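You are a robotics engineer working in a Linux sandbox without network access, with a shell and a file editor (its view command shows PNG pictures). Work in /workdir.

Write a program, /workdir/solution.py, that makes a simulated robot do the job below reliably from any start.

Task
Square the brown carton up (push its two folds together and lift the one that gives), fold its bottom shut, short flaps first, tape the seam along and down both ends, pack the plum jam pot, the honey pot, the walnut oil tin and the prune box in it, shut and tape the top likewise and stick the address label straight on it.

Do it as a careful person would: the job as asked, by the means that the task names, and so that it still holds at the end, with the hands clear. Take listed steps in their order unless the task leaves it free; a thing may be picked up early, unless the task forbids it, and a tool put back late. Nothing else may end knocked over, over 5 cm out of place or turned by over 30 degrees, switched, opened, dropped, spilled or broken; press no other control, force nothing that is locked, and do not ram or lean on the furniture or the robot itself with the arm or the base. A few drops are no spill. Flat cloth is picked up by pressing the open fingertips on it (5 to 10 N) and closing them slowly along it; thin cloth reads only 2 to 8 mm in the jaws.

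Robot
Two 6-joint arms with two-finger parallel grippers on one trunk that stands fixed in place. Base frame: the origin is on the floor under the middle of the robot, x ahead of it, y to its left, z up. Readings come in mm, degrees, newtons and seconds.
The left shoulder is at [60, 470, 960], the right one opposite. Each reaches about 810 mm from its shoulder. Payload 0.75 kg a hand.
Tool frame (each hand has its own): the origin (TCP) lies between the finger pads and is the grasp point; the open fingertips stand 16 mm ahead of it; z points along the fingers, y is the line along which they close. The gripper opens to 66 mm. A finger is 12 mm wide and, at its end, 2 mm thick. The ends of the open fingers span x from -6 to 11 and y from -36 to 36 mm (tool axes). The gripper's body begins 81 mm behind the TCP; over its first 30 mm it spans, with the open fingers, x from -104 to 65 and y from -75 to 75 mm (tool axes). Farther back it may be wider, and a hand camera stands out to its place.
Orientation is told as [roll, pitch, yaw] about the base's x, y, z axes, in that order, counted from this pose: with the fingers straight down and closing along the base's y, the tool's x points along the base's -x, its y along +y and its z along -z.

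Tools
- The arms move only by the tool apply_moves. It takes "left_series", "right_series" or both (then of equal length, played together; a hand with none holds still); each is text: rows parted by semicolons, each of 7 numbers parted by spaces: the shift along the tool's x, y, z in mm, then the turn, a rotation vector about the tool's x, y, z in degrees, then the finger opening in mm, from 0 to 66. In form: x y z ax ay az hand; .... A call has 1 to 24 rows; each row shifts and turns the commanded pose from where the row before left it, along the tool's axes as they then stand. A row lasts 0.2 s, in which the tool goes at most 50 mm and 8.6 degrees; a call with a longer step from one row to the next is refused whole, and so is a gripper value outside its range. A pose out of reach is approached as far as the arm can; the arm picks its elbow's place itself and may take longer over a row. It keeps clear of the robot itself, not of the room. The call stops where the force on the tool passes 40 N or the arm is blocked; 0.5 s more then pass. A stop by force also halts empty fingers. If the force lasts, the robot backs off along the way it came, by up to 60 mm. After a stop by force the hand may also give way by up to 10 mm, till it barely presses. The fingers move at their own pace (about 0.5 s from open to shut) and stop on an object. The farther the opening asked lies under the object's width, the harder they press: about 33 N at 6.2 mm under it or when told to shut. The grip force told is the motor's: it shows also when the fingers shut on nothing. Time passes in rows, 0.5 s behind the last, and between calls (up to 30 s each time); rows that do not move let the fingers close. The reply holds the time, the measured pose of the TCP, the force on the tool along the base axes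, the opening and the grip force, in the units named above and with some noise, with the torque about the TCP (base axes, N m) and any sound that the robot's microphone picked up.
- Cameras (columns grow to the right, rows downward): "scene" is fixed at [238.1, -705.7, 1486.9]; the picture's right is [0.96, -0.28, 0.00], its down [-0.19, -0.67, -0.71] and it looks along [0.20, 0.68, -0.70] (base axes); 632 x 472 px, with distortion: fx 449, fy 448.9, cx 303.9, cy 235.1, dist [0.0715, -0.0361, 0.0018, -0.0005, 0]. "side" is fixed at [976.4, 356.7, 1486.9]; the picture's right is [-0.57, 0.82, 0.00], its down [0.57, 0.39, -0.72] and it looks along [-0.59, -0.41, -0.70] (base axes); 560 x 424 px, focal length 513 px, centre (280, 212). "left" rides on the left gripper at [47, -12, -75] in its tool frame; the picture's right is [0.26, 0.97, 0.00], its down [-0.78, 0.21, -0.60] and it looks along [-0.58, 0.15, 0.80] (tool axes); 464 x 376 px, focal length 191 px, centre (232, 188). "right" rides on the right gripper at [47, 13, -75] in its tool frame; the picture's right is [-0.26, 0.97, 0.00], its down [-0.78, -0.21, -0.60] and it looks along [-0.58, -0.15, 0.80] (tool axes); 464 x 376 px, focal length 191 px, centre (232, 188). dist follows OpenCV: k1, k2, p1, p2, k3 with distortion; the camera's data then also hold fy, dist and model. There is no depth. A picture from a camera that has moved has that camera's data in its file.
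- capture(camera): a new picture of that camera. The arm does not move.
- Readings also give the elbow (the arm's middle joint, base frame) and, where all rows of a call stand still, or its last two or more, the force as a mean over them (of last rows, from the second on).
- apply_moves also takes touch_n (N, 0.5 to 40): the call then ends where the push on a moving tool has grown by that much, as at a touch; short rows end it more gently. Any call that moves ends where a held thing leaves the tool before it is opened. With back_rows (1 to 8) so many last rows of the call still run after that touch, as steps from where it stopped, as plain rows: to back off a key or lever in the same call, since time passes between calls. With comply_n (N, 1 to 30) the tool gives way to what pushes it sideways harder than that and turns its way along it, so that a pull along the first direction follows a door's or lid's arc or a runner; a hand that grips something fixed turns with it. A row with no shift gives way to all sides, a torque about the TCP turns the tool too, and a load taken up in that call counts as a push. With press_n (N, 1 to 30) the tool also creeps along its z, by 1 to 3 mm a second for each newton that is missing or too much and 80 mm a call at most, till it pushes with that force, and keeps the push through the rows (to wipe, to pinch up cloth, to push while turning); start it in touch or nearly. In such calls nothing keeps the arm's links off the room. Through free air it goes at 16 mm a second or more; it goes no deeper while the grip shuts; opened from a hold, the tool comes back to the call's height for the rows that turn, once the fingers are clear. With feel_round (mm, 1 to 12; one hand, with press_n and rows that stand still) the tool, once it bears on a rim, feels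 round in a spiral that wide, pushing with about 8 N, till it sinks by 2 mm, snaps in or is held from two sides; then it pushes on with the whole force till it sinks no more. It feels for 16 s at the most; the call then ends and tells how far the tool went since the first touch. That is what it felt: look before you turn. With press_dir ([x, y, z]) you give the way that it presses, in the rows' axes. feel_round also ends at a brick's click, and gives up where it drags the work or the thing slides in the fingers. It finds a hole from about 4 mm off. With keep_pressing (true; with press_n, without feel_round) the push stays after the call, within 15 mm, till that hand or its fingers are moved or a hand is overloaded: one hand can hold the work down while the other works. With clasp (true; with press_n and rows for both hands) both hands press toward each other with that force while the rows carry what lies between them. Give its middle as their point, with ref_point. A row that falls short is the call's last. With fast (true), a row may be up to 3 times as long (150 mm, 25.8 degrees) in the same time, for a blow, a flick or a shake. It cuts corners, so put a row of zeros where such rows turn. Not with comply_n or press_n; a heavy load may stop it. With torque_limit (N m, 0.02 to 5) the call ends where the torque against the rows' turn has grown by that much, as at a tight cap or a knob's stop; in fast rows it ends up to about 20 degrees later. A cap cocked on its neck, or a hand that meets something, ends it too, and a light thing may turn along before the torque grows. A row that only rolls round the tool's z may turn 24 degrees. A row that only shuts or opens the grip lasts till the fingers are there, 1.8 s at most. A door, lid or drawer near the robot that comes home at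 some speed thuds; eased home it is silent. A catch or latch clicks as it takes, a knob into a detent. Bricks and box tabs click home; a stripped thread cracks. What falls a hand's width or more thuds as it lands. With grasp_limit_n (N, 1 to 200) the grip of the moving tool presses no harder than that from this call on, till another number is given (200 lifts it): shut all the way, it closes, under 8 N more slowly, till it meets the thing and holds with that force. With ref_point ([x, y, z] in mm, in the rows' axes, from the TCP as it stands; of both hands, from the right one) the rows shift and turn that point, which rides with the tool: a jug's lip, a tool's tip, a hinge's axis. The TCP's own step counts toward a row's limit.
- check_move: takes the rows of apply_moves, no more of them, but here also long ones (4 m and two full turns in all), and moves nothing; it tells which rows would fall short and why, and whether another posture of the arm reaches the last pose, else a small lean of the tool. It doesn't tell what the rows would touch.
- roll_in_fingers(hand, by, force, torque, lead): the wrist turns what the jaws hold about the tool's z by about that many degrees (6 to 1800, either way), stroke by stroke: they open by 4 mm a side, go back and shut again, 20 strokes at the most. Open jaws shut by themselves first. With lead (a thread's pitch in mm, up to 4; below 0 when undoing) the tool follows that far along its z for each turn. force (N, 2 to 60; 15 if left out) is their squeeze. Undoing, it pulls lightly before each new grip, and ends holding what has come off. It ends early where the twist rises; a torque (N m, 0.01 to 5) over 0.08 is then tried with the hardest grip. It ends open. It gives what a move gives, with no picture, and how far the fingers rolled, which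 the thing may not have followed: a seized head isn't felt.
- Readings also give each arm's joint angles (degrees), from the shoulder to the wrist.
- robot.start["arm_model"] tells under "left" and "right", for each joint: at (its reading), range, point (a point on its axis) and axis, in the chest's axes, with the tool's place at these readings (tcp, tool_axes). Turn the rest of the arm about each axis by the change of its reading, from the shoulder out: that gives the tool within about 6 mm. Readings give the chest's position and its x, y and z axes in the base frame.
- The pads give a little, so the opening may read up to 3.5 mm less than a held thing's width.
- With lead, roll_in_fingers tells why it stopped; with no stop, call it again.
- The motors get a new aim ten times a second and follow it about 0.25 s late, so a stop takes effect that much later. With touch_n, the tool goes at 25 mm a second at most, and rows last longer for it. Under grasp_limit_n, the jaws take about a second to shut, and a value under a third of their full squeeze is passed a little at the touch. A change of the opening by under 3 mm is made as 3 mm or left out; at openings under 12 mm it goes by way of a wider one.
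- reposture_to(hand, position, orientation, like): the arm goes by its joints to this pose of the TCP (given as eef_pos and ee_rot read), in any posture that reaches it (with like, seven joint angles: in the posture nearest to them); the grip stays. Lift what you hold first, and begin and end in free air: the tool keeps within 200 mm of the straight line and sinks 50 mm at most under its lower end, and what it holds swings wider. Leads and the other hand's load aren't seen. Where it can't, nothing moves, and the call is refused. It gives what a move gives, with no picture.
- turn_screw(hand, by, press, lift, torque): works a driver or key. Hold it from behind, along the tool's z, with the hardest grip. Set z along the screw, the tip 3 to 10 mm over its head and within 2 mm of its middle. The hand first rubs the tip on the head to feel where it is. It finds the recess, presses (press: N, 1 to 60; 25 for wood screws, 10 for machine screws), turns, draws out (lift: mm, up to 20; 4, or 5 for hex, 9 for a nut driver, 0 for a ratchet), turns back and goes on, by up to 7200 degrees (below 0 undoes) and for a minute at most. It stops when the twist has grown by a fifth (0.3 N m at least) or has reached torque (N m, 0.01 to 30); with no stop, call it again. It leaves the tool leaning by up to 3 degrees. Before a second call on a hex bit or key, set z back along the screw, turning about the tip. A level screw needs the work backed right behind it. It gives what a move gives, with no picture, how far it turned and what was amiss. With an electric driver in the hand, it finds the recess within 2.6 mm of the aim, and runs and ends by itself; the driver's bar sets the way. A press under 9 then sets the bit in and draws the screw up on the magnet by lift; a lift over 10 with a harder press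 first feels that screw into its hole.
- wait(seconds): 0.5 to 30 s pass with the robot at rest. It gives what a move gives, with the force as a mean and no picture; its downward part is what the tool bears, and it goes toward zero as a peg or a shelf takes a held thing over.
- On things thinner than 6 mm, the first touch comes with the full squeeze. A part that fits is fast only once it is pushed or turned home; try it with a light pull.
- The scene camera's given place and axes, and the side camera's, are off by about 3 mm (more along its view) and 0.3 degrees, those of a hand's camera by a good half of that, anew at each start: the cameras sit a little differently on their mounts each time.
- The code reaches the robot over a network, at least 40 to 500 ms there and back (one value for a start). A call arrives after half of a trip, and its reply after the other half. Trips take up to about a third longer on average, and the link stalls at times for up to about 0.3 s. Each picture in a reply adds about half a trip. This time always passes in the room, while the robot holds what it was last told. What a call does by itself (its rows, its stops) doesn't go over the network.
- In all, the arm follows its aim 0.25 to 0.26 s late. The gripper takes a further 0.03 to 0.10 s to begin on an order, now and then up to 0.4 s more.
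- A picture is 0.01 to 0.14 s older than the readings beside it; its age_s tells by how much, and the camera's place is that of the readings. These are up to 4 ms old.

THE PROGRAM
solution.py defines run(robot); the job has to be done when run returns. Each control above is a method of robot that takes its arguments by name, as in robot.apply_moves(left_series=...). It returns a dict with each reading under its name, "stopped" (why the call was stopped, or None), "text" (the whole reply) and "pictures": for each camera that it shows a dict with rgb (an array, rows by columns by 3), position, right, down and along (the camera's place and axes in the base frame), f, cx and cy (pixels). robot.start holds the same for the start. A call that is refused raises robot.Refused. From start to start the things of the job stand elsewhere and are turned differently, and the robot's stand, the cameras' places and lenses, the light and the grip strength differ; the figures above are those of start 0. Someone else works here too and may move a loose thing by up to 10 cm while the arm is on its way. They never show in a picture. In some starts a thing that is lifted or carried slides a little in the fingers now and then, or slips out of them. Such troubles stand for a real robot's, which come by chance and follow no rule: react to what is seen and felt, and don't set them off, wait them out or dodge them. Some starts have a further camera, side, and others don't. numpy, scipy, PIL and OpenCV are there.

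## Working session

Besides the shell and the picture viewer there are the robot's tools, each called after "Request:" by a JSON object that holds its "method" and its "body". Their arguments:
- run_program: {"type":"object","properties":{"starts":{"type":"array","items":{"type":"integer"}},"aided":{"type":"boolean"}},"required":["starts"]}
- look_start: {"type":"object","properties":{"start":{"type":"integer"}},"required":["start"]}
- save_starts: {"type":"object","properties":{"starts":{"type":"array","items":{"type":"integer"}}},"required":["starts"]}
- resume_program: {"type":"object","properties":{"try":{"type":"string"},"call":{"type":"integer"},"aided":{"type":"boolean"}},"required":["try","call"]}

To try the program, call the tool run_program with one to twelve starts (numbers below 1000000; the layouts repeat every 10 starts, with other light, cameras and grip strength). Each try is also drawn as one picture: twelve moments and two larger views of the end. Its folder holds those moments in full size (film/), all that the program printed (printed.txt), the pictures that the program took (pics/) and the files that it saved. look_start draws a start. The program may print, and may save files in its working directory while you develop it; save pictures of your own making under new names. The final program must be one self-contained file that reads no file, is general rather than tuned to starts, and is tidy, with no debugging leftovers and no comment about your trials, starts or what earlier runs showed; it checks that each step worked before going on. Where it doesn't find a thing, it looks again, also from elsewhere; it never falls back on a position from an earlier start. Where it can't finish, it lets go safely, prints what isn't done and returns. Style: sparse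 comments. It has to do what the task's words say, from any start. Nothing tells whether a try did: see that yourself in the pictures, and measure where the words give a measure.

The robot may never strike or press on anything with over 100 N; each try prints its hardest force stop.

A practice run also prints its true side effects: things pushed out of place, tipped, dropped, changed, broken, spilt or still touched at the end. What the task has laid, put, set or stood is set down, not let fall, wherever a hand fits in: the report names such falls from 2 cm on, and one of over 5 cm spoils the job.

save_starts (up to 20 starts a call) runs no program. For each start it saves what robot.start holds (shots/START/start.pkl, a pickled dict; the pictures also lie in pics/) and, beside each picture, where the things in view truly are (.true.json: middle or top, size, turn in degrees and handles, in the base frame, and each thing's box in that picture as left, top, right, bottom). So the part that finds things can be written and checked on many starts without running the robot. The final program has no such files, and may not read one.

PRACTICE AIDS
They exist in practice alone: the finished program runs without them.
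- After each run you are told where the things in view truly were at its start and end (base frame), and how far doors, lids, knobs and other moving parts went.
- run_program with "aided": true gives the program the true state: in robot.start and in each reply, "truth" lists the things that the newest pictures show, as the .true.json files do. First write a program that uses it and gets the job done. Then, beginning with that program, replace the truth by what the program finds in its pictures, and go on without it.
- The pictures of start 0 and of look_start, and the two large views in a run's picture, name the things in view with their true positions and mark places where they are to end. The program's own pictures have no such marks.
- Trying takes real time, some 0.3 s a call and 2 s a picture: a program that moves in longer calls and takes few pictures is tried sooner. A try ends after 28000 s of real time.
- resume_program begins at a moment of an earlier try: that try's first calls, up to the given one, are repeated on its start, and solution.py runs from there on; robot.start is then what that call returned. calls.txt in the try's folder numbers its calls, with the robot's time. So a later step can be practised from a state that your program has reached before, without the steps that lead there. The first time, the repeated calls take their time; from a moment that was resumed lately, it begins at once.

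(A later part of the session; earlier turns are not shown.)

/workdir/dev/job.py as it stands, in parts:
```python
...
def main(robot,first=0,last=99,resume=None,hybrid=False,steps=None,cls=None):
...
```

Request:
{"method": "run_program", "body": {"starts": [0,1,2,3,4,5,6,7,8,9], "aided": true}}

```text
start 0: the program ran to its end; ended at 714 s after 431 calls; force stops 2, the hardest at 40 N; side effects: pk carton right is still touched; pk carton right top is still touched; picture: runs/079_start0/film.png
truly, at the start (base frame, mm): brown carton middle [469.0, 26.0, 742.0], turned -91.0 degrees; plum jam pot middle [469.0, 216.0, 771.0], turned -115.0 degrees; brown carton inside top [424.0, 26.0, 818.0], turned -91.0 degrees; honey pot middle [355.0, 342.0, 771.0], turned 12.0 degrees; walnut oil tin middle [372.0, 255.0, 770.0], turned -86.0 degrees; prune box middle [448.0, 350.0, 760.0], turned 174.0 degrees; address label middle [397.0, -390.0, 815.0], turned -80.0 degrees; brown carton back bottom flap middle [378.0, -123.0, 751.0], turned to 0.0 degrees (shut 90.0, open 0.0); brown carton front bottom flap middle [380.0, 27.0, 742.0], turned to 0.0 degrees (shut 90.0, open 0.0); brown carton right bottom flap middle [382.0, -159.0, 744.0], turned to -0.0 degrees (shut 90.0, open 0.0); brown carton left bottom flap middle [384.0, 62.0, 748.0], turned to 0.0 degrees (shut 90.0, open 0.0); brown carton back wall middle [467.0, -124.0, 751.0], turned to 178.0 degrees (shut 90.0, open 0.0); brown carton left wall middle [469.0, 61.0, 748.0], turned to 2.0 degrees (shut 90.0, open 0.0); brown carton right wall middle [467.0, -160.0, 744.0], turned to 2.0 degrees (shut 90.0, open 0.0); red tape gun middle [702.0, 214.0, 769.0], turned -85.0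 degrees; brown carton left top flap middle [554.0, 60.0, 748.0], turned to 0.0 degrees (shut 90.0, open 0.0)
truly, at the end (base frame, mm): brown carton middle [426.0, -47.0, 818.0], turned -125.0 degrees; plum jam pot middle [469.0, 216.0, 771.0], turned -115.0 degrees; brown carton inside top [357.0, -13.0, 774.0], turned -125.0 degrees; honey pot middle [355.0, 342.0, 771.0], turned 12.0 degrees; walnut oil tin middle [372.0, 255.0, 770.0], turned -86.0 degrees; prune box middle [448.0, 350.0, 760.0], turned 174.0 degrees; address label middle [397.0, -390.0, 815.0], turned -80.0 degrees; brown carton right wall middle [299.0, -94.0, 845.0], turned to 87.6 degrees (shut 90.0, open 0.0); brown carton right top flap middle [309.0, -77.0, 928.0], turned to -1.8 degrees (shut 90.0, open 0.0); brown carton left top flap middle [433.0, 101.0, 873.0], turned to 1.1 degrees (shut 90.0, open 0.0); brown carton right bottom flap middle [313.0, -73.0, 790.0], turned to 89.8 degrees (shut 90.0, open 0.0); brown carton back wall middle [296.0, 36.0, 817.0], turned to 92.4 degrees (shut 90.0, open 0.0); brown carton front top flap middle [436.0, -27.0, 904.0], turned to 1.3 degrees (shut 90.0, open 0.0); brown carton back top flap middle [308.0, 54.0, 903.0], turned to 1.2 degrees (shut 90.0, open 0.0); brown carton back bottom flap middle [321.0, 3.0, 769.0], turned to 90.0 degrees (shut 90.0, open 0.0); brown carton front bottom flap middle [388.0, -36.0, 769.0], turned to 90.1 degrees (shut 90.0, open 0.0)
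truly, parts that move: brown carton back bottom flap turns from 90 (shut) to 0 (open) degrees: 0 at the start, -94.2 to 90.3 on the way, 90 at the end; brown carton front bottom flap turns from 90 (shut) to 0 (open) degrees: 0 at the start, -71.7 to 90.3 on the way, 90.1 at the end; brown carton right bottom flap turns from 90 (shut) to 0 (open) degrees: -0 at the start, -12.9 to 113.9 on the way, 89.8 at the end; brown carton left bottom flap turns from 90 (shut) to 0 (open) degrees: 0 at the start, 0 to 110.6 on the way, 89.8 at the end; brown carton back wall turns from 90 (shut) to 0 (open) degrees: 178 at the start, 45 to 178 on the way, 92.4 at the end; brown carton left wall turns from 90 (shut) to 0 (open) degrees: 2 at the start, 2 to 135 on the way, 87.6 at the end; brown carton right wall turns from 90 (shut) to 0 (open) degrees: 2 at the start, 2 to 135 on the way, 87.6 at the end; brown carton left top flap turns from 90 (shut) to 0 (open) degrees: 0 at the start, -2.3 to 1.1 on the way, 1.1 at the end
FAILED packing at 427: Failure('the right arm finds no way to [ 316.  -59. 1004.]')

start 1: the program ran to its end; ended at 597 s after 422 calls; force stops 0; side effects: none; picture: runs/079_start1/film.png
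truly, at the start (base frame, mm): brown carton middle [473.0, 35.0, 742.0], turned -90.0 degrees; plum jam pot middle [363.0, 393.0, 771.0], turned -31.0 degrees; brown carton inside top [428.0, 35.0, 818.0], turned -90.0 degrees; honey pot middle [386.0, 303.0, 771.0], turned -84.0 degrees; walnut oil tin middle [534.0, 261.0, 770.0], turned -46.0 degrees; prune box middle [548.0, 369.0, 760.0], turned -64.0 degrees; address label middle [410.0, -340.0, 815.0], turned -90.0 degrees; brown carton front bottom flap middle [384.0, 35.0, 742.0], turned to 0.0 degrees (shut 90.0, open 0.0); brown carton left bottom flap middle [388.0, 70.0, 748.0], turned to 0.0 degrees (shut 90.0, open 0.0); brown carton back bottom flap middle [384.0, -115.0, 751.0], turned to 0.0 degrees (shut 90.0, open 0.0); brown carton right bottom flap middle [388.0, -150.0, 744.0], turned to -0.0 degrees (shut 90.0, open 0.0); brown carton left wall middle [473.0, 70.0, 748.0], turned to 2.0 degrees (shut 90.0, open 0.0); brown carton back wall middle [473.0, -115.0, 751.0], turned to 178.0 degrees (shut 90.0, open 0.0); brown carton right wall middle [473.0, -150.0, 744.0], turned to 2.0 degrees (shut 90.0, open 0.0); brown carton front top flap middle [562.0, 35.0, 742.0], turned to 0.0 degrees (shut 90.0, open 0.0); brown carton left top flap middle [558.0, 70.0, 748.0], turned to 0.0 degrees (shut 90.0, open 0.0)
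truly, at the end (base frame, mm): plum jam pot middle [363.0, 393.0, 771.0], turned -31.0 degrees; brown carton inside top [385.0, -61.0, 818.0], turned -75.0 degrees; honey pot middle [386.0, 303.0, 771.0], turned -84.0 degrees; walnut oil tin middle [555.0, 304.0, 770.0], turned -40.0 degrees; prune box middle [548.0, 369.0, 760.0], turned -64.0 degrees; address label middle [410.0, -340.0, 815.0], turned -90.0 degrees; brown carton left top flap middle [482.0, 78.0, 819.0], turned to -0.3 degrees (shut 90.0, open 0.0); brown carton back bottom flap middle [381.0, -69.0, 857.0], turned to 90.1 degrees (shut 90.0, open 0.0); brown carton right bottom flap middle [403.0, -136.0, 820.0], turned to 89.8 degrees (shut 90.0, open 0.0); brown carton front bottom flap middle [380.0, -62.0, 780.0], turned to 90.1 degrees (shut 90.0, open 0.0); brown carton left bottom flap middle [365.0, 7.0, 817.0], turned to 89.8 degrees (shut 90.0, open 0.0); brown carton back wall middle [430.0, -55.0, 895.0], turned to 92.6 degrees (shut 90.0, open 0.0); brown carton left wall middle [400.0, 56.0, 819.0], turned to 87.4 degrees (shut 90.0, open 0.0); brown carton right wall middle [459.0, -160.0, 819.0], turned to 87.4 degrees (shut 90.0, open 0.0); brown carton back top flap middle [516.0, -32.0, 894.0], turned to 1.4 degrees (shut 90.0, open 0.0); red tape gun middle [670.0, 216.0, 769.0], turned -84.0 degrees
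truly, parts that move: brown carton front bottom flap turns from 90 (shut) to 0 (open) degrees: 0 at the start, -72.3 to 90.3 on the way, 90.1 at the end; brown carton left bottom flap turns from 90 (shut) to 0 (open) degrees: 0 at the start, 0 to 112.4 on the way, 89.8 at the end; brown carton back bottom flap turns from 90 (shut) to 0 (open) degrees: 0 at the start, -91.5 to 90.3 on the way, 90.1 at the end; brown carton right bottom flap turns from 90 (shut) to 0 (open) degrees: -0 at the start, -11.7 to 113 on the way, 89.8 at the end; brown carton left wall turns from 90 (shut) to 0 (open) degrees: 2 at the start, 2 to 135 on the way, 87.4 at the end; brown carton back wall turns from 90 (shut) to 0 (open) degrees: 178 at the start, 45 to 178 on the way, 92.6 at the end; brown carton right wall turns from 90 (shut) to 0 (open) degrees: 2 at the start, 2 to 135 on the way, 87.4 at the end; brown carton front top flap turns from 90 (shut) to 0 (open) degrees: 0 at the start, -3.3 to 8.3 on the way, 1.1 at the end
FAILED packing at 418: Failure('the left arm finds no way to [563. 103. 819.]')

start 2: the program ran to its end; ended at 513 s after 344 calls; force stops 0; side effects: pk carton is still touched; pk gun is still touched; pk carton back bottom is still touched; picture: runs/079_start2/film.png
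truly, at the start (base frame, mm): brown carton middle [473.0, 35.0, 742.0], turned -90.0 degrees; plum jam pot middle [564.0, 254.0, 771.0], turned 180.0 degrees; brown carton inside top [428.0, 35.0, 818.0], turned -90.0 degrees; honey pot middle [377.0, 349.0, 771.0], turned -55.0 degrees; walnut oil tin middle [460.0, 241.0, 770.0], turned -15.0 degrees; prune box middle [555.0, 368.0, 760.0], turned 44.0 degrees; address label middle [410.0, -340.0, 815.0], turned -90.0 degrees; brown carton back bottom flap middle [384.0, -115.0, 751.0], turned to 0.0 degrees (shut 90.0, open 0.0); brown carton right bottom flap middle [388.0, -150.0, 744.0], turned to -0.0 degrees (shut 90.0, open 0.0); brown carton front bottom flap middle [384.0, 35.0, 742.0], turned to 0.0 degrees (shut 90.0, open 0.0); brown carton back wall middle [473.0, -115.0, 751.0], turned to 178.0 degrees (shut 90.0, open 0.0); brown carton left bottom flap middle [388.0, 70.0, 748.0], turned to 0.0 degrees (shut 90.0, open 0.0); brown carton right wall middle [473.0, -150.0, 744.0], turned to 2.0 degrees (shut 90.0, open 0.0); brown carton left wall middle [473.0, 70.0, 748.0], turned to 2.0 degrees (shut 90.0, open 0.0); brown carton back top flap middle [562.0, -115.0, 751.0], turned to 0.0 degrees (shut 90.0, open 0.0); brown carton right top flap middle [558.0, -150.0, 744.0], turned to -0.0 degrees (shut 90.0, open 0.0)
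truly, at the end (base frame, mm): brown carton middle [178.0, 105.0, 824.0], turned -90.0 degrees; plum jam pot middle [564.0, 254.0, 771.0], turned 180.0 degrees; brown carton inside top [234.0, 105.0, 892.0], turned -90.0 degrees; honey pot middle [377.0, 349.0, 771.0], turned -55.0 degrees; walnut oil tin middle [460.0, 241.0, 770.0], turned -15.0 degrees; prune box middle [555.0, 368.0, 760.0], turned 44.0 degrees; address label middle [410.0, -340.0, 815.0], turned -90.0 degrees; red tape gun middle [600.0, 238.0, 963.0], turned -89.0 degrees; brown carton back wall middle [322.0, 98.0, 877.0], turned to 92.6 degrees (shut 90.0, open 0.0); brown carton back bottom flap middle [284.0, 98.0, 957.0], turned to 11.7 degrees (shut 90.0, open 0.0); brown carton back top flap middle [352.0, 98.0, 793.0], turned to 0.3 degrees (shut 90.0, open 0.0); brown carton left bottom flap middle [227.0, 179.0, 909.0], turned to 65.1 degrees (shut 90.0, open 0.0); brown carton left wall middle [251.0, 213.0, 851.0], turned to 87.4 degrees (shut 90.0, open 0.0); brown carton right bottom flap middle [234.0, 28.0, 896.0], turned to 87.7 degrees (shut 90.0, open 0.0); brown carton right wall middle [249.0, -10.0, 850.0], turned to 87.4 degrees (shut 90.0, open 0.0); brown carton left top flap middle [280.0, 214.0, 771.0], turned to -0.6 degrees (shut 90.0, open 0.0)
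truly, parts that move: brown carton back bottom flap turns from 90 (shut) to 0 (open) degrees: 0 at the start, -94.1 to 72.6 on the way, 11.7 at the end; brown carton right bottom flap turns from 90 (shut) to 0 (open) degrees: -0 at the start, -15.5 to 112.9 on the way, 87.7 at the end; brown carton front bottom flap turns from 90 (shut) to 0 (open) degrees: 0 at the start, -71.5 to 0.1 on the way, -35.9 at the end; brown carton back wall turns from 90 (shut) to 0 (open) degrees: 178 at the start, 45 to 178 on the way, 92.6 at the end; brown carton left bottom flap turns from 90 (shut) to 0 (open) degrees: 0 at the start, 0 to 112.7 on the way, 65.1 at the end; brown carton right wall turns from 90 (shut) to 0 (open) degrees: 2 at the start, 2 to 135 on the way, 87.4 at the end; brown carton left wall turns from 90 (shut) to 0 (open) degrees: 2 at the start, 2 to 135 on the way, 87.4 at the end; brown carton back top flap turns from 90 (shut) to 0 (open) degrees: 0 at the start, -7.1 to 1.9 on the way, 0.3 at the end
FAILED taping the bottom at 340: Failure('the left arm finds no way to [ 256.  -97. 1033.]')

start 3: the program ran to its end; ended at 1052 s after 808 calls; force stops 0; side effects: none; picture: runs/079_start3/film.png
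truly, at the start (base frame, mm): brown carton middle [473.0, 35.0, 742.0], turned -90.0 degrees; plum jam pot middle [407.0, 255.0, 771.0], turned -152.0 degrees; brown carton inside top [428.0, 35.0, 818.0], turned -90.0 degrees; honey pot middle [384.0, 364.0, 771.0], turned 133.0 degrees; walnut oil tin middle [505.0, 248.0, 770.0], turned 145.0 degrees; prune box middle [498.0, 345.0, 760.0], turned 54.0 degrees; address label middle [410.0, -340.0, 815.0], turned -90.0 degrees; brown carton back bottom flap middle [384.0, -115.0, 751.0], turned to 0.0 degrees (shut 90.0, open 0.0); brown carton left bottom flap middle [388.0, 70.0, 748.0], turned to 0.0 degrees (shut 90.0, open 0.0); brown carton right bottom flap middle [388.0, -150.0, 744.0], turned to -0.0 degrees (shut 90.0, open 0.0); brown carton front bottom flap middle [384.0, 35.0, 742.0], turned to 0.0 degrees (shut 90.0, open 0.0); brown carton left wall middle [473.0, 70.0, 748.0], turned to 2.0 degrees (shut 90.0, open 0.0); brown carton back wall middle [473.0, -115.0, 751.0], turned to 178.0 degrees (shut 90.0, open 0.0); brown carton right wall middle [473.0, -150.0, 744.0], turned to 2.0 degrees (shut 90.0, open 0.0); brown carton left top flap middle [558.0, 70.0, 748.0], turned to 0.0 degrees (shut 90.0, open 0.0); red tape gun middle [677.0, 211.0, 769.0], turned -90.0 degrees
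truly, at the end (base frame, mm): brown carton middle [451.0, -6.0, 792.0], turned -130.0 degrees; address label middle [417.0, 19.0, 845.0], turned -41.0 degrees; brown carton right top flap middle [342.0, -14.0, 839.0], turned to 90.0 degrees (shut 90.0, open 0.0); brown carton back top flap middle [359.0, 63.0, 843.0], turned to 90.2 degrees (shut 90.0, open 0.0); brown carton right wall middle [318.0, -44.0, 792.0], turned to 87.4 degrees (shut 90.0, open 0.0); brown carton front top flap middle [422.0, 18.0, 843.0], turned to 90.3 degrees (shut 90.0, open 0.0); brown carton left top flap middle [440.0, 96.0, 839.0], turned to 90.0 degrees (shut 90.0, open 0.0); brown carton back wall middle [330.0, 88.0, 792.0], turned to 92.6 degrees (shut 90.0, open 0.0); brown carton left wall middle [463.0, 126.0, 792.0], turned to 87.4 degrees (shut 90.0, open 0.0); brown carton back bottom flap middle [359.0, 63.0, 742.0], turned to 90.0 degrees (shut 90.0, open 0.0); label feeder middle [436.0, -340.0, 777.0], turned -90.0 degrees; red tape gun middle [663.0, 209.0, 769.0], turned -84.0 degrees
truly, parts that move: brown carton back bottom flap turns from 90 (shut) to 0 (open) degrees: 0 at the start, -93.4 to 90.3 on the way, 90 at the end; brown carton left bottom flap turns from 90 (shut) to 0 (open) degrees: 0 at the start, 0 to 111.5 on the way, 89.7 at the end; brown carton right bottom flap turns from 90 (shut) to 0 (open) degrees: -0 at the start, -12.5 to 112.9 on the way, 89.7 at the end; brown carton front bottom flap turns from 90 (shut) to 0 (open) degrees: 0 at the start, -72.2 to 90.3 on the way, 90 at the end; brown carton left wall turns from 90 (shut) to 0 (open) degrees: 2 at the start, 2 to 135 on the way, 87.4 at the end; brown carton back wall turns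 from 90 (shut) to 0 (open) degrees: 178 at the start, 45 to 178 on the way, 92.6 at the end; brown carton right wall turns from 90 (shut) to 0 (open) degrees: 2 at the start, 2 to 135 on the way, 87.4 at the end; brown carton left top flap turns from 90 (shut) to 0 (open) degrees: 0 at the start, -74.1 to 113.7 on the way, 90 at the end
all done

start 4: the program ran to its end; ended at 1014 s after 802 calls; force stops 0; side effects: none; picture: runs/079_start4/film.png
truly, at the start (base frame, mm): brown carton middle [473.0, 35.0, 742.0], turned -90.0 degrees; plum jam pot middle [413.0, 262.0, 771.0], turned 138.0 degrees; brown carton inside top [428.0, 35.0, 818.0], turned -90.0 degrees; honey pot middle [371.0, 371.0, 771.0], turned 111.0 degrees; walnut oil tin middle [539.0, 235.0, 770.0], turned -114.0 degrees; prune box middle [555.0, 368.0, 760.0], turned -115.0 degrees; address label middle [410.0, -340.0, 815.0], turned -90.0 degrees; brown carton back bottom flap middle [384.0, -115.0, 751.0], turned to 0.0 degrees (shut 90.0, open 0.0); brown carton front bottom flap middle [384.0, 35.0, 742.0], turned to 0.0 degrees (shut 90.0, open 0.0); brown carton left bottom flap middle [388.0, 70.0, 748.0], turned to 0.0 degrees (shut 90.0, open 0.0); brown carton right bottom flap middle [388.0, -150.0, 744.0], turned to -0.0 degrees (shut 90.0, open 0.0); brown carton back wall middle [473.0, -115.0, 751.0], turned to 178.0 degrees (shut 90.0, open 0.0); brown carton left wall middle [473.0, 70.0, 748.0], turned to 2.0 degrees (shut 90.0, open 0.0); brown carton right wall middle [473.0, -150.0, 744.0], turned to 2.0 degrees (shut 90.0, open 0.0); red tape gun middle [677.0, 211.0, 769.0], turned -90.0 degrees; checked napkin middle [554.0, 655.0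, 744.0], its own corners [[523.0, 707.0, 741.0], [403.0, 478.0, 749.0], [592.0, 722.0, 741.0], [720.0, 801.0, 741.0]], 65% lying open
truly, at the end (base frame, mm): brown carton middle [451.0, -25.0, 792.0], turned -131.0 degrees; address label middle [415.0, 0.0, 846.0], turned -41.0 degrees; brown carton right top flap middle [343.0, -31.0, 839.0], turned to 90.0 degrees (shut 90.0, open 0.0); brown carton back top flap middle [361.0, 48.0, 843.0], turned to 90.2 degrees (shut 90.0, open 0.0); brown carton right wall middle [318.0, -60.0, 792.0], turned to 88.1 degrees (shut 90.0, open 0.0); brown carton front top flap middle [423.0, 0.0, 843.0], turned to 90.3 degrees (shut 90.0, open 0.0); brown carton left top flap middle [442.0, 78.0, 839.0], turned to 90.0 degrees (shut 90.0, open 0.0); brown carton left wall middle [466.0, 108.0, 792.0], turned to 88.1 degrees (shut 90.0, open 0.0); brown carton back bottom flap middle [361.0, 48.0, 742.0], turned to 90.0 degrees (shut 90.0, open 0.0); label feeder middle [436.0, -340.0, 777.0], turned -90.0 degrees; red tape gun middle [657.0, 209.0, 769.0], turned -86.0 degrees
truly, parts that move: brown carton back bottom flap turns from 90 (shut) to 0 (open) degrees: 0 at the start, -94 to 90.3 on the way, 90 at the end; brown carton front bottom flap turns from 90 (shut) to 0 (open) degrees: 0 at the start, -71 to 90.3 on the way, 90 at the end; brown carton left bottom flap turns from 90 (shut) to 0 (open) degrees: 0 at the start, 0 to 110.8 on the way, 89.7 at the end; brown carton right bottom flap turns from 90 (shut) to 0 (open) degrees: -0 at the start, -14.9 to 114.1 on the way, 89.7 at the end; brown carton back wall turns from 90 (shut) to 0 (open) degrees: 178 at the start, 45 to 178 on the way, 91.9 at the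 end; brown carton left wall turns from 90 (shut) to 0 (open) degrees: 2 at the start, 2 to 135 on the way, 88.1 at the end; brown carton right wall turns from 90 (shut) to 0 (open) degrees: 2 at the start, 2 to 135 on the way, 88.1 at the end; brown carton left top flap turns from 90 (shut) to 0 (open) degrees: 0 at the start, -77.5 to 113.6 on the way, 90 at the end
all done

start 5: the program ran to its end; ended at 630 s after 426 calls; force stops 1, the hardest at 40 N; side effects: none; picture: runs/079_start5/film.png
truly, at the start (base frame, mm): brown carton middle [432.0, 32.0, 742.0], turned -95.0 degrees; plum jam pot middle [418.0, 238.0, 771.0], turned 26.0 degrees; brown carton inside top [387.0, 36.0, 818.0], turned -95.0 degrees; honey pot middle [361.0, 328.0, 771.0], turned -90.0 degrees; walnut oil tin middle [554.0, 285.0, 770.0], turned -103.0 degrees; prune box middle [463.0, 385.0, 760.0], turned 128.0 degrees; address label middle [432.0, -349.0, 815.0], turned -84.0 degrees; brown carton back bottom flap middle [330.0, -109.0, 751.0], turned to 0.0 degrees (shut 90.0, open 0.0); brown carton back wall middle [418.0, -117.0, 751.0], turned to 178.0 degrees (shut 90.0, open 0.0); brown carton front bottom flap middle [343.0, 40.0, 742.0], turned to 0.0 degrees (shut 90.0, open 0.0); brown carton right bottom flap middle [330.0, -145.0, 744.0], turned to -0.0 degrees (shut 90.0, open 0.0); brown carton left bottom flap middle [350.0, 75.0, 748.0], turned to 0.0 degrees (shut 90.0, open 0.0); brown carton right wall middle [415.0, -152.0, 744.0], turned to 2.0 degrees (shut 90.0, open 0.0); brown carton left wall middle [435.0, 67.0, 748.0], turned to 2.0 degrees (shut 90.0, open 0.0); brown carton back top flap middle [507.0, -125.0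, 751.0], turned to 0.0 degrees (shut 90.0, open 0.0); brown carton front top flap middle [520.0, 24.0, 742.0], turned to 0.0 degrees (shut 90.0, open 0.0)
truly, at the end (base frame, mm): brown carton middle [533.0, 101.0, 792.0], turned -127.0 degrees; plum jam pot middle [415.0, 246.0, 771.0], turned 33.0 degrees; honey pot middle [361.0, 328.0, 771.0], turned -90.0 degrees; walnut oil tin middle [554.0, 285.0, 770.0], turned -103.0 degrees; prune box middle [463.0, 385.0, 760.0], turned 128.0 degrees; address label middle [432.0, -349.0, 815.0], turned -84.0 degrees; brown carton left top flap middle [516.0, 204.0, 848.0], turned to 75.9 degrees (shut 90.0, open 0.0); brown carton front top flap middle [532.0, 101.0, 881.0], turned to 1.4 degrees (shut 90.0, open 0.0); brown carton right top flap middle [384.0, 30.0, 860.0], turned to -57.4 degrees (shut 90.0, open 0.0); brown carton back top flap middle [408.0, 190.0, 881.0], turned to 0.9 degrees (shut 90.0, open 0.0); brown carton left wall middle [538.0, 234.0, 792.0], turned to 88.2 degrees (shut 90.0, open 0.0); brown carton right wall middle [402.0, 56.0, 792.0], turned to 88.2 degrees (shut 90.0, open 0.0); brown carton back wall middle [407.0, 190.0, 792.0], turned to 91.8 degrees (shut 90.0, open 0.0); brown carton left bottom flap middle [515.0, 203.0, 746.0], turned to 89.9 degrees (shut 90.0, open 0.0); red tape gun middle [680.0, 222.0, 769.0], turned -84.0 degrees; brown carton front bottom flap middle [502.0, 124.0, 742.0], turned to 90.2 degrees (shut 90.0, open 0.0)
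truly, parts that move: brown carton back bottom flap turns from 90 (shut) to 0 (open) degrees: 0 at the start, -93.6 to 90.3 on the way, 90.1 at the end; brown carton back wall turns from 90 (shut) to 0 (open) degrees: 178 at the start, 45 to 178 on the way, 91.8 at the end; brown carton front bottom flap turns from 90 (shut) to 0 (open) degrees: 0 at the start, -72.2 to 90.3 on the way, 90.2 at the end; brown carton right bottom flap turns from 90 (shut) to 0 (open) degrees: -0 at the start, -13.4 to 113.5 on the way, 89.9 at the end; brown carton left bottom flap turns from 90 (shut) to 0 (open) degrees: 0 at the start, 0 to 110.9 on the way, 89.9 at the end; brown carton right wall turns from 90 (shut) to 0 (open) degrees: 2 at the start, 2 to 135 on the way, 88.2 at the end; brown carton left wall turns from 90 (shut) to 0 (open) degrees: 2 at the start, 2 to 135 on the way, 88.2 at the end; brown carton back top flap turns from 90 (shut) to 0 (open) degrees: 0 at the start, -3 to 7.1 on the way, 0.9 at the end
FAILED packing at 422: Failure('the right arm finds no way to [391.  55. 957.]')

start 6: the program ran to its end; ended at 957 s after 732 calls; force stops 2, the hardest at 41 N; side effects: pk gun is still touched; picture: runs/079_start6/film.png
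truly, at the start (base frame, mm): brown carton middle [437.0, 58.0, 742.0], turned -84.0 degrees; plum jam pot middle [438.0, 317.0, 771.0], turned -175.0 degrees; brown carton inside top [392.0, 54.0, 818.0], turned -84.0 degrees; honey pot middle [326.0, 291.0, 771.0], turned -158.0 degrees; walnut oil tin middle [502.0, 234.0, 770.0], turned -131.0 degrees; prune box middle [528.0, 382.0, 760.0], turned 49.0 degrees; address label middle [413.0, -366.0, 815.0], turned -73.0 degrees; brown carton back bottom flap middle [364.0, -100.0, 751.0], turned to 0.0 degrees (shut 90.0, open 0.0); brown carton right bottom flap middle [372.0, -135.0, 744.0], turned to -0.0 degrees (shut 90.0, open 0.0); brown carton back wall middle [453.0, -91.0, 751.0], turned to 178.0 degrees (shut 90.0, open 0.0); brown carton front bottom flap middle [348.0, 49.0, 742.0], turned to 0.0 degrees (shut 90.0, open 0.0); brown carton right wall middle [457.0, -126.0, 744.0], turned to 2.0 degrees (shut 90.0, open 0.0); brown carton left bottom flap middle [348.0, 84.0, 748.0], turned to 0.0 degrees (shut 90.0, open 0.0); brown carton left wall middle [433.0, 93.0, 748.0], turned to 2.0 degrees (shut 90.0, open 0.0); brown carton back top flap middle [541.0, -81.0, 751.0], turned to 0.0 degrees (shut 90.0, open 0.0); brown carton right top flap middle [541.0, -116.0, 744.0], turned to -0.0 degrees (shut 90.0, open 0.0)
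truly, at the end (base frame, mm): brown carton middle [438.0, -38.0, 792.0], turned -136.0 degrees; address label middle [413.0, -366.0, 815.0], turned -73.0 degrees; red tape gun middle [455.0, 81.0, 1006.0], turned -136.0 degrees; brown carton front top flap middle [411.0, -10.0, 843.0], turned to 90.3 degrees (shut 90.0, open 0.0); brown carton left top flap middle [437.0, 65.0, 839.0], turned to 90.0 degrees (shut 90.0, open 0.0); brown carton right top flap middle [328.0, -34.0, 839.0], turned to 90.0 degrees (shut 90.0, open 0.0); brown carton back top flap middle [353.0, 41.0, 843.0], turned to 90.3 degrees (shut 90.0, open 0.0); brown carton left wall middle [463.0, 93.0, 792.0], turned to 87.5 degrees (shut 90.0, open 0.0); brown carton right wall middle [302.0, -62.0, 792.0], turned to 87.5 degrees (shut 90.0, open 0.0); brown carton back wall middle [327.0, 69.0, 792.0], turned to 92.5 degrees (shut 90.0, open 0.0); label feeder middle [438.0, -358.0, 777.0], turned -73.0 degrees; leaflet middle [812.0, -249.0, 873.0], turned -94.0 degrees
truly, parts that move: brown carton back bottom flap turns from 90 (shut) to 0 (open) degrees: 0 at the start, -94.7 to 90.3 on the way, 90 at the end; brown carton right bottom flap turns from 90 (shut) to 0 (open) degrees: -0 at the start, -12.5 to 115.5 on the way, 89.7 at the end; brown carton back wall turns from 90 (shut) to 0 (open) degrees: 178 at the start, 45 to 178 on the way, 92.5 at the end; brown carton front bottom flap turns from 90 (shut) to 0 (open) degrees: 0 at the start, -71.8 to 90.3 on the way, 90 at the end; brown carton right wall turns from 90 (shut) to 0 (open) degrees: 2 at the start, 2 to 135 on the way, 87.5 at the end; brown carton left bottom flap turns from 90 (shut) to 0 (open) degrees: 0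 at the start, 0 to 112.5 on the way, 89.7 at the end; brown carton left wall turns from 90 (shut) to 0 (open) degrees: 2 at the start, 2 to 135 on the way, 87.5 at the end; brown carton back top flap turns from 90 (shut) to 0 (open) degrees: 0 at the start, -76.6 to 90.3 on the way, 90.3 at the end
FAILED taping the top at 728: Failure('the right hand cannot reach [333. -27. 905.]')

start 7: the program ran to its end; ended at 911 s after 713 calls; force stops 2, the hardest at 43 N; side effects: pk carton back top is still touched; pk carton front top is still touched; pk gun is still touched; picture: runs/079_start7/film.png
truly, at the start (base frame, mm): brown carton middle [475.0, -4.0, 742.0], turned -83.0 degrees; plum jam pot middle [358.0, 233.0, 771.0], turned -127.0 degrees; brown carton inside top [431.0, -9.0, 818.0], turned -83.0 degrees; honey pot middle [412.0, 340.0, 771.0], turned 138.0 degrees; walnut oil tin middle [478.0, 235.0, 770.0], turned -14.0 degrees; prune box middle [559.0, 338.0, 760.0], turned -125.0 degrees; address label middle [496.0, -357.0, 815.0], turned -87.0 degrees; brown carton back bottom flap middle [404.0, -163.0, 751.0], turned to 0.0 degrees (shut 90.0, open 0.0); brown carton front bottom flap middle [387.0, -15.0, 742.0], turned to 0.0 degrees (shut 90.0, open 0.0); brown carton left bottom flap middle [386.0, 21.0, 748.0], turned to 0.0 degrees (shut 90.0, open 0.0); brown carton right bottom flap middle [413.0, -198.0, 744.0], turned to -0.0 degrees (shut 90.0, open 0.0); brown carton back wall middle [493.0, -153.0, 751.0], turned to 178.0 degrees (shut 90.0, open 0.0); brown carton left wall middle [471.0, 31.0, 748.0], turned to 2.0 degrees (shut 90.0, open 0.0); brown carton right wall middle [497.0, -188.0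, 744.0], turned to 2.0 degrees (shut 90.0, open 0.0); brown carton left top flap middle [555.0, 41.0, 748.0], turned to 0.0 degrees (shut 90.0, open 0.0); brown carton back top flap middle [581.0, -142.0, 751.0], turned to 0.0 degrees (shut 90.0, open 0.0)
truly, at the end (base frame, mm): brown carton middle [377.0, -122.0, 792.0], turned -127.0 degrees; address label middle [496.0, -357.0, 815.0], turned -87.0 degrees; brown carton front top flap middle [346.0, -99.0, 843.0], turned to 89.2 degrees (shut 90.0, open 0.0); red tape gun middle [602.0, 241.0, 971.0], turned -86.0 degrees; brown carton left top flap middle [396.0, 32.0, 868.0], turned to -41.7 degrees (shut 90.0, open 0.0); brown carton back top flap middle [281.0, -57.0, 842.0], turned to 91.1 degrees (shut 90.0, open 0.0); brown carton left wall middle [381.0, 11.0, 792.0], turned to 87.4 degrees (shut 90.0, open 0.0); brown carton back wall middle [251.0, -34.0, 792.0], turned to 92.6 degrees (shut 90.0, open 0.0); brown carton back bottom flap middle [281.0, -57.0, 742.0], turned to 90.0 degrees (shut 90.0, open 0.0); brown carton right top flap middle [265.0, -140.0, 820.0], turned to 120.6 degrees (shut 90.0, open 0.0); brown carton right wall middle [246.0, -167.0, 792.0], turned to 87.4 degrees (shut 90.0, open 0.0); label feeder middle [522.0, -356.0, 777.0], turned -87.0 degrees; leaflet middle [746.0, -193.0, 873.0], turned -92.0 degrees; checked napkin middle [554.0, 655.0, 744.0], its own corners [[523.0, 707.0, 741.0], [403.0, 478.0, 749.0], [592.0, 722.0, 741.0], [720.0, 801.0, 741.0]], 65% lying open
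truly, parts that move: brown carton back bottom flap turns from 90 (shut) to 0 (open) degrees: 0 at the start, -94 to 90.3 on the way, 90 at the end; brown carton front bottom flap turns from 90 (shut) to 0 (open) degrees: 0 at the start, -72.5 to 90.3 on the way, 90 at the end; brown carton left bottom flap turns from 90 (shut) to 0 (open) degrees: 0 at the start, 0 to 110.2 on the way, 89.7 at the end; brown carton right bottom flap turns from 90 (shut) to 0 (open) degrees: -0 at the start, -14.2 to 111.7 on the way, 89.7 at the end; brown carton back wall turns from 90 (shut) to 0 (open) degrees: 178 at the start, 45 to 178 on the way, 92.6 at the end; brown carton left wall turns from 90 (shut) to 0 (open) degrees: 2 at the start, 2 to 135 on the way, 87.4 at the end; brown carton right wall turns from 90 (shut) to 0 (open) degrees: 2 at the start, 2 to 135 on the way, 87.4 at the end; brown carton left top flap turns from 90 (shut) to 0 (open) degrees: 0 at the start, -106.1 to 1 on the way, -41.7 at the end
FAILED taping the top at 709: Failure('the left arm finds no way to [ 196. -238.  974.]')

start 8: the program ran to its end; ended at 451 s after 361 calls; force stops 0; side effects: pk carton back bottom is still touched; pk carton front bottom is still touched; picture: runs/079_start8/film.png
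truly, at the start (base frame, mm): brown carton middle [411.0, 33.0, 742.0], turned -90.0 degrees; plum jam pot middle [374.0, 249.0, 771.0], turned 139.0 degrees; brown carton inside top [367.0, 33.0, 818.0], turned -90.0 degrees; honey pot middle [379.0, 347.0, 771.0], turned -51.0 degrees; walnut oil tin middle [469.0, 249.0, 770.0], turned 35.0 degrees; prune box middle [576.0, 292.0, 760.0], turned 17.0 degrees; address label middle [518.0, -339.0, 815.0], turned -107.0 degrees; brown carton back bottom flap middle [323.0, -117.0, 751.0], turned to 0.0 degrees (shut 90.0, open 0.0); brown carton back wall middle [412.0, -116.0, 751.0], turned to 178.0 degrees (shut 90.0, open 0.0); brown carton front bottom flap middle [323.0, 33.0, 742.0], turned to 0.0 degrees (shut 90.0, open 0.0); brown carton left bottom flap middle [326.0, 68.0, 748.0], turned to 0.0 degrees (shut 90.0, open 0.0); brown carton left wall middle [411.0, 69.0, 748.0], turned to 2.0 degrees (shut 90.0, open 0.0); brown carton back top flap middle [501.0, -116.0, 751.0], turned to 0.0 degrees (shut 90.0, open 0.0); brown carton front top flap middle [500.0, 34.0, 742.0], turned to 0.0 degrees (shut 90.0, open 0.0); brown carton left top flap middle [496.0, 69.0, 748.0], turned to 0.0 degrees (shut 90.0, open 0.0); label feeder middle [543.0, -347.0, 777.0], turned -107.0 degrees
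truly, at the end (base frame, mm): brown carton middle [311.0, 104.0, 866.0], turned -137.0 degrees; plum jam pot middle [374.0, 249.0, 771.0], turned 139.0 degrees; brown carton inside top [363.0, 48.0, 911.0], turned -137.0 degrees; honey pot middle [379.0, 347.0, 771.0], turned -51.0 degrees; walnut oil tin middle [469.0, 249.0, 770.0], turned 35.0 degrees; prune box middle [576.0, 292.0, 760.0], turned 17.0 degrees; address label middle [518.0, -339.0, 815.0], turned -107.0 degrees; brown carton left bottom flap middle [415.0, 98.0, 913.0], turned to 90.0 degrees (shut 90.0, open 0.0); brown carton back bottom flap middle [387.0, 18.0, 917.0], turned to 90.3 degrees (shut 90.0, open 0.0); brown carton front bottom flap middle [337.0, 76.0, 917.0], turned to 90.3 degrees (shut 90.0, open 0.0); brown carton left wall middle [444.0, 123.0, 866.0], turned to 88.6 degrees (shut 90.0, open 0.0); brown carton back wall middle [413.0, -10.0, 866.0], turned to 91.4 degrees (shut 90.0, open 0.0); brown carton right bottom flap middle [309.0, -4.0, 913.0], turned to 90.0 degrees (shut 90.0, open 0.0); red tape gun middle [703.0, 218.0, 769.0], turned -93.0 degrees; brown carton left top flap middle [444.0, 124.0, 781.0], turned to -0.8 degrees (shut 90.0, open 0.0); brown carton back top flap middle [413.0, -10.0, 778.0], turned to 1.1 degrees (shut 90.0, open 0.0)
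truly, parts that move: brown carton back bottom flap turns from 90 (shut) to 0 (open) degrees: 0 at the start, -93.8 to 90.3 on the way, 90.3 at the end; brown carton back wall turns from 90 (shut) to 0 (open) degrees: 178 at the start, 45 to 178 on the way, 91.4 at the end; brown carton front bottom flap turns from 90 (shut) to 0 (open) degrees: 0 at the start, -72.2 to 90.3 on the way, 90.3 at the end; brown carton left bottom flap turns from 90 (shut) to 0 (open) degrees: 0 at the start, 0 to 110 on the way, 90 at the end; brown carton left wall turns from 90 (shut) to 0 (open) degrees: 2 at the start, 2 to 135 on the way, 88.6 at the end; brown carton back top flap turns from 90 (shut) to 0 (open) degrees: 0 at the start, -2.7 to 5.9 on the way, 1.1 at the end; brown carton front top flap turns from 90 (shut) to 0 (open) degrees: 0 at the start, -3.9 to 3.7 on the way, 3.6 at the end; brown carton left top flap turns from 90 (shut) to 0 (open) degrees: 0 at the start, -2.7 to 0 on the way, -0.8 at the end
FAILED taping the bottom at 357: Failure('the tape gun does not stay in sight')

start 9: the program ran to its end; ended at 1052 s after 808 calls; force stops 5, the hardest at 44 N; side effects: none; picture: runs/079_start9/film.png
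truly, at the start (base frame, mm): brown carton middle [444.0, 6.0, 742.0], turned -82.0 degrees; plum jam pot middle [325.0, 234.0, 771.0], turned 32.0 degrees; brown carton inside top [400.0, 0.0, 818.0], turned -82.0 degrees; honey pot middle [423.0, 269.0, 771.0], turned -94.0 degrees; walnut oil tin middle [532.0, 248.0, 770.0], turned 94.0 degrees; prune box middle [423.0, 367.0, 760.0], turned -140.0 degrees; address label middle [530.0, -350.0, 815.0], turned -100.0 degrees; brown carton front bottom flap middle [356.0, -7.0, 742.0], turned to 0.0 degrees (shut 90.0, open 0.0); brown carton left bottom flap middle [355.0, 29.0, 748.0], turned to 0.0 degrees (shut 90.0, open 0.0); brown carton back bottom flap middle [378.0, -155.0, 751.0], turned to 0.0 degrees (shut 90.0, open 0.0); brown carton left wall middle [439.0, 41.0, 748.0], turned to 2.0 degrees (shut 90.0, open 0.0); brown carton back wall middle [466.0, -142.0, 751.0], turned to 178.0 degrees (shut 90.0, open 0.0); brown carton right bottom flap middle [387.0, -189.0, 744.0], turned to -0.0 degrees (shut 90.0, open 0.0); brown carton right wall middle [471.0, -177.0, 744.0], turned to 2.0 degrees (shut 90.0, open 0.0); brown carton front top flap middle [532.0, 19.0, 742.0], turned to 0.0 degrees (shut 90.0, open 0.0); brown carton left top flap middle [523.0, 53.0, 748.0], turned to 0.0 degrees (shut 90.0, open 0.0)
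truly, at the end (base frame, mm): brown carton middle [469.0, -1.0, 792.0], turned -123.0 degrees; address label middle [432.0, 21.0, 845.0], turned -34.0 degrees; brown carton right top flap middle [362.0, -24.0, 839.0], turned to 90.0 degrees (shut 90.0, open 0.0); brown carton back top flap middle [369.0, 56.0, 843.0], turned to 90.1 degrees (shut 90.0, open 0.0); brown carton front top flap middle [437.0, 19.0, 843.0], turned to 90.3 degrees (shut 90.0, open 0.0); brown carton right wall middle [343.0, -57.0, 792.0], turned to 87.4 degrees (shut 90.0, open 0.0); brown carton left top flap middle [444.0, 99.0, 839.0], turned to 90.0 degrees (shut 90.0, open 0.0); brown carton back wall middle [337.0, 76.0, 792.0], turned to 92.6 degrees (shut 90.0, open 0.0); brown carton left wall middle [463.0, 132.0, 792.0], turned to 87.4 degrees (shut 90.0, open 0.0); label feeder middle [556.0, -354.0, 777.0], turned -101.0 degrees; red tape gun middle [670.0, 216.0, 769.0], turned -83.0 degrees; leaflet middle [778.0, -210.0, 873.0], turned -80.0 degrees
truly, parts that move: brown carton front bottom flap turns from 90 (shut) to 0 (open) degrees: 0 at the start, -72.9 to 90.3 on the way, 90 at the end; brown carton left bottom flap turns from 90 (shut) to 0 (open) degrees: 0 at the start, 0 to 114.2 on the way, 89.7 at the end; brown carton back bottom flap turns from 90 (shut) to 0 (open) degrees: 0 at the start, -92.7 to 90.3 on the way, 90 at the end; brown carton left wall turns from 90 (shut) to 0 (open) degrees: 2 at the start, 2 to 135 on the way, 87.4 at the end; brown carton back wall turns from 90 (shut) to 0 (open) degrees: 178 at the start, 45 to 178 on the way, 92.6 at the end; brown carton right bottom flap turns from 90 (shut) to 0 (open) degrees: -0 at the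 start, -14.4 to 110.8 on the way, 89.7 at the end; brown carton right wall turns from 90 (shut) to 0 (open) degrees: 2 at the start, 2 to 135 on the way, 87.4 at the end; brown carton front top flap turns from 90 (shut) to 0 (open) degrees: 0 at the start, -77.6 to 90.3 on the way, 90.3 at the end
all done
```

```bash
cd /workdir
grep -h MARK runs/079_start3/dev.txt; for n in 0 1 2 3 4 5 6 7 8 9; do echo $n looks $(grep -c '^L' runs/079_start$n/dev.txt) bad $(grep -c 'BAD' runs/079_start$n/dev.txt) unseen $(grep -c 'UNSEEN' runs/079_start$n/dev.txt) $(grep MOVED runs/079_start$n/dev.txt | head -3 | cut -c1-110); done
```

```text
MARK 0 finding the things real248 cpu15 69
MARK 1 squaring the carton real672 cpu19 227
MARK 2 shutting the bottom real925 cpu23 320
MARK 3 taping the bottom real1236 cpu25 396
MARK 4 turning the carton over real1316 cpu26 422
MARK 5 packing real1622 cpu32 588
MARK 6 shutting the top real1856 cpu35 683
MARK 7 taping the top real2131 cpu38 754
MARK 8 labelling real2275 cpu39 808
0 looks 20 bad 4 unseen 1 MOVED 396 red tape gun [553.0, 226.0, 1098.0] [680.0, 213.0, 769.0] 0
1 looks 20 bad 7 unseen 0 MOVED 391 red tape gun [549.0, 229.0, 1095.0] [670.0, 216.0, 769.0] 0 MOVED 414 walnut oil tin [534.0, 261.0, 770.0] [555.0, 304.0, 770.0] 0
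2 looks 18 bad 6 unseen 0
3 looks 40 bad 5 unseen 1 MOVED 395 red tape gun [547.0, 228.0, 1096.0] [659.0, 211.0, 769.0] 0 MOVED 498 plum jam pot [428.0, 14.0, 947.0] [429.0, 14.0, 775.0] 0 MOVED 526 honey pot [363.0, 69.0, 951.0] [364.0, 72.0, 774.0] 0
4 looks 40 bad 4 unseen 0 MOVED 391 red tape gun [540.0, 226.0, 1099.0] [672.0, 211.0, 769.0] 0 MOVED 414 walnut oil tin [539.0, 235.0, 770.0] [545.0, 248.0, 770.0] 0 MOVED 494 plum jam pot [425.0, 1.0, 946.0] [426.0, 0.0, 775.0] 0
5 looks 20 bad 6 unseen 0 MOVED 392 red tape gun [550.0, 226.0, 1099.0] [680.0, 222.0, 769.0] 0 MOVED 416 plum jam pot [418.0, 238.0, 771.0] [415.0, 246.0, 771.0] 0
6 looks 38 bad 6 unseen 1 MOVED 396 red tape gun [557.0, 217.0, 1098.0] [676.0, 228.0, 769.0] 0 MOVED 500 plum jam pot [428.0, 10.0, 957.0] [436.0, 11.0, 775.0] 0 MOVED 528 honey pot [373.0, 73.0, 957.0] [379.0, 75.0, 774.0] 0
7 looks 38 bad 9 unseen 1 MOVED 401 red tape gun [544.0, 231.0, 1097.0] [667.0, 220.0, 769.0] 0 MOVED 503 plum jam pot [377.0, -88.0, 943.0] [378.0, -84.0, 776.0] 4 MOVED 532 honey pot [307.0, -51.0, 947.0] [307.0, -48.0, 774.0] 0
8 looks 18 bad 3 unseen 4
9 looks 40 bad 9 unseen 1 MOVED 400 red tape gun [550.0, 235.0, 1097.0] [670.0, 215.0, 769.0] 0 MOVED 505 plum jam pot [440.0, 19.0, 956.0] [442.0, 18.0, 774.0] 0 MOVED 533 honey pot [370.0, 61.0, 956.0] [371.0, 66.0, 774.0] 0
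```

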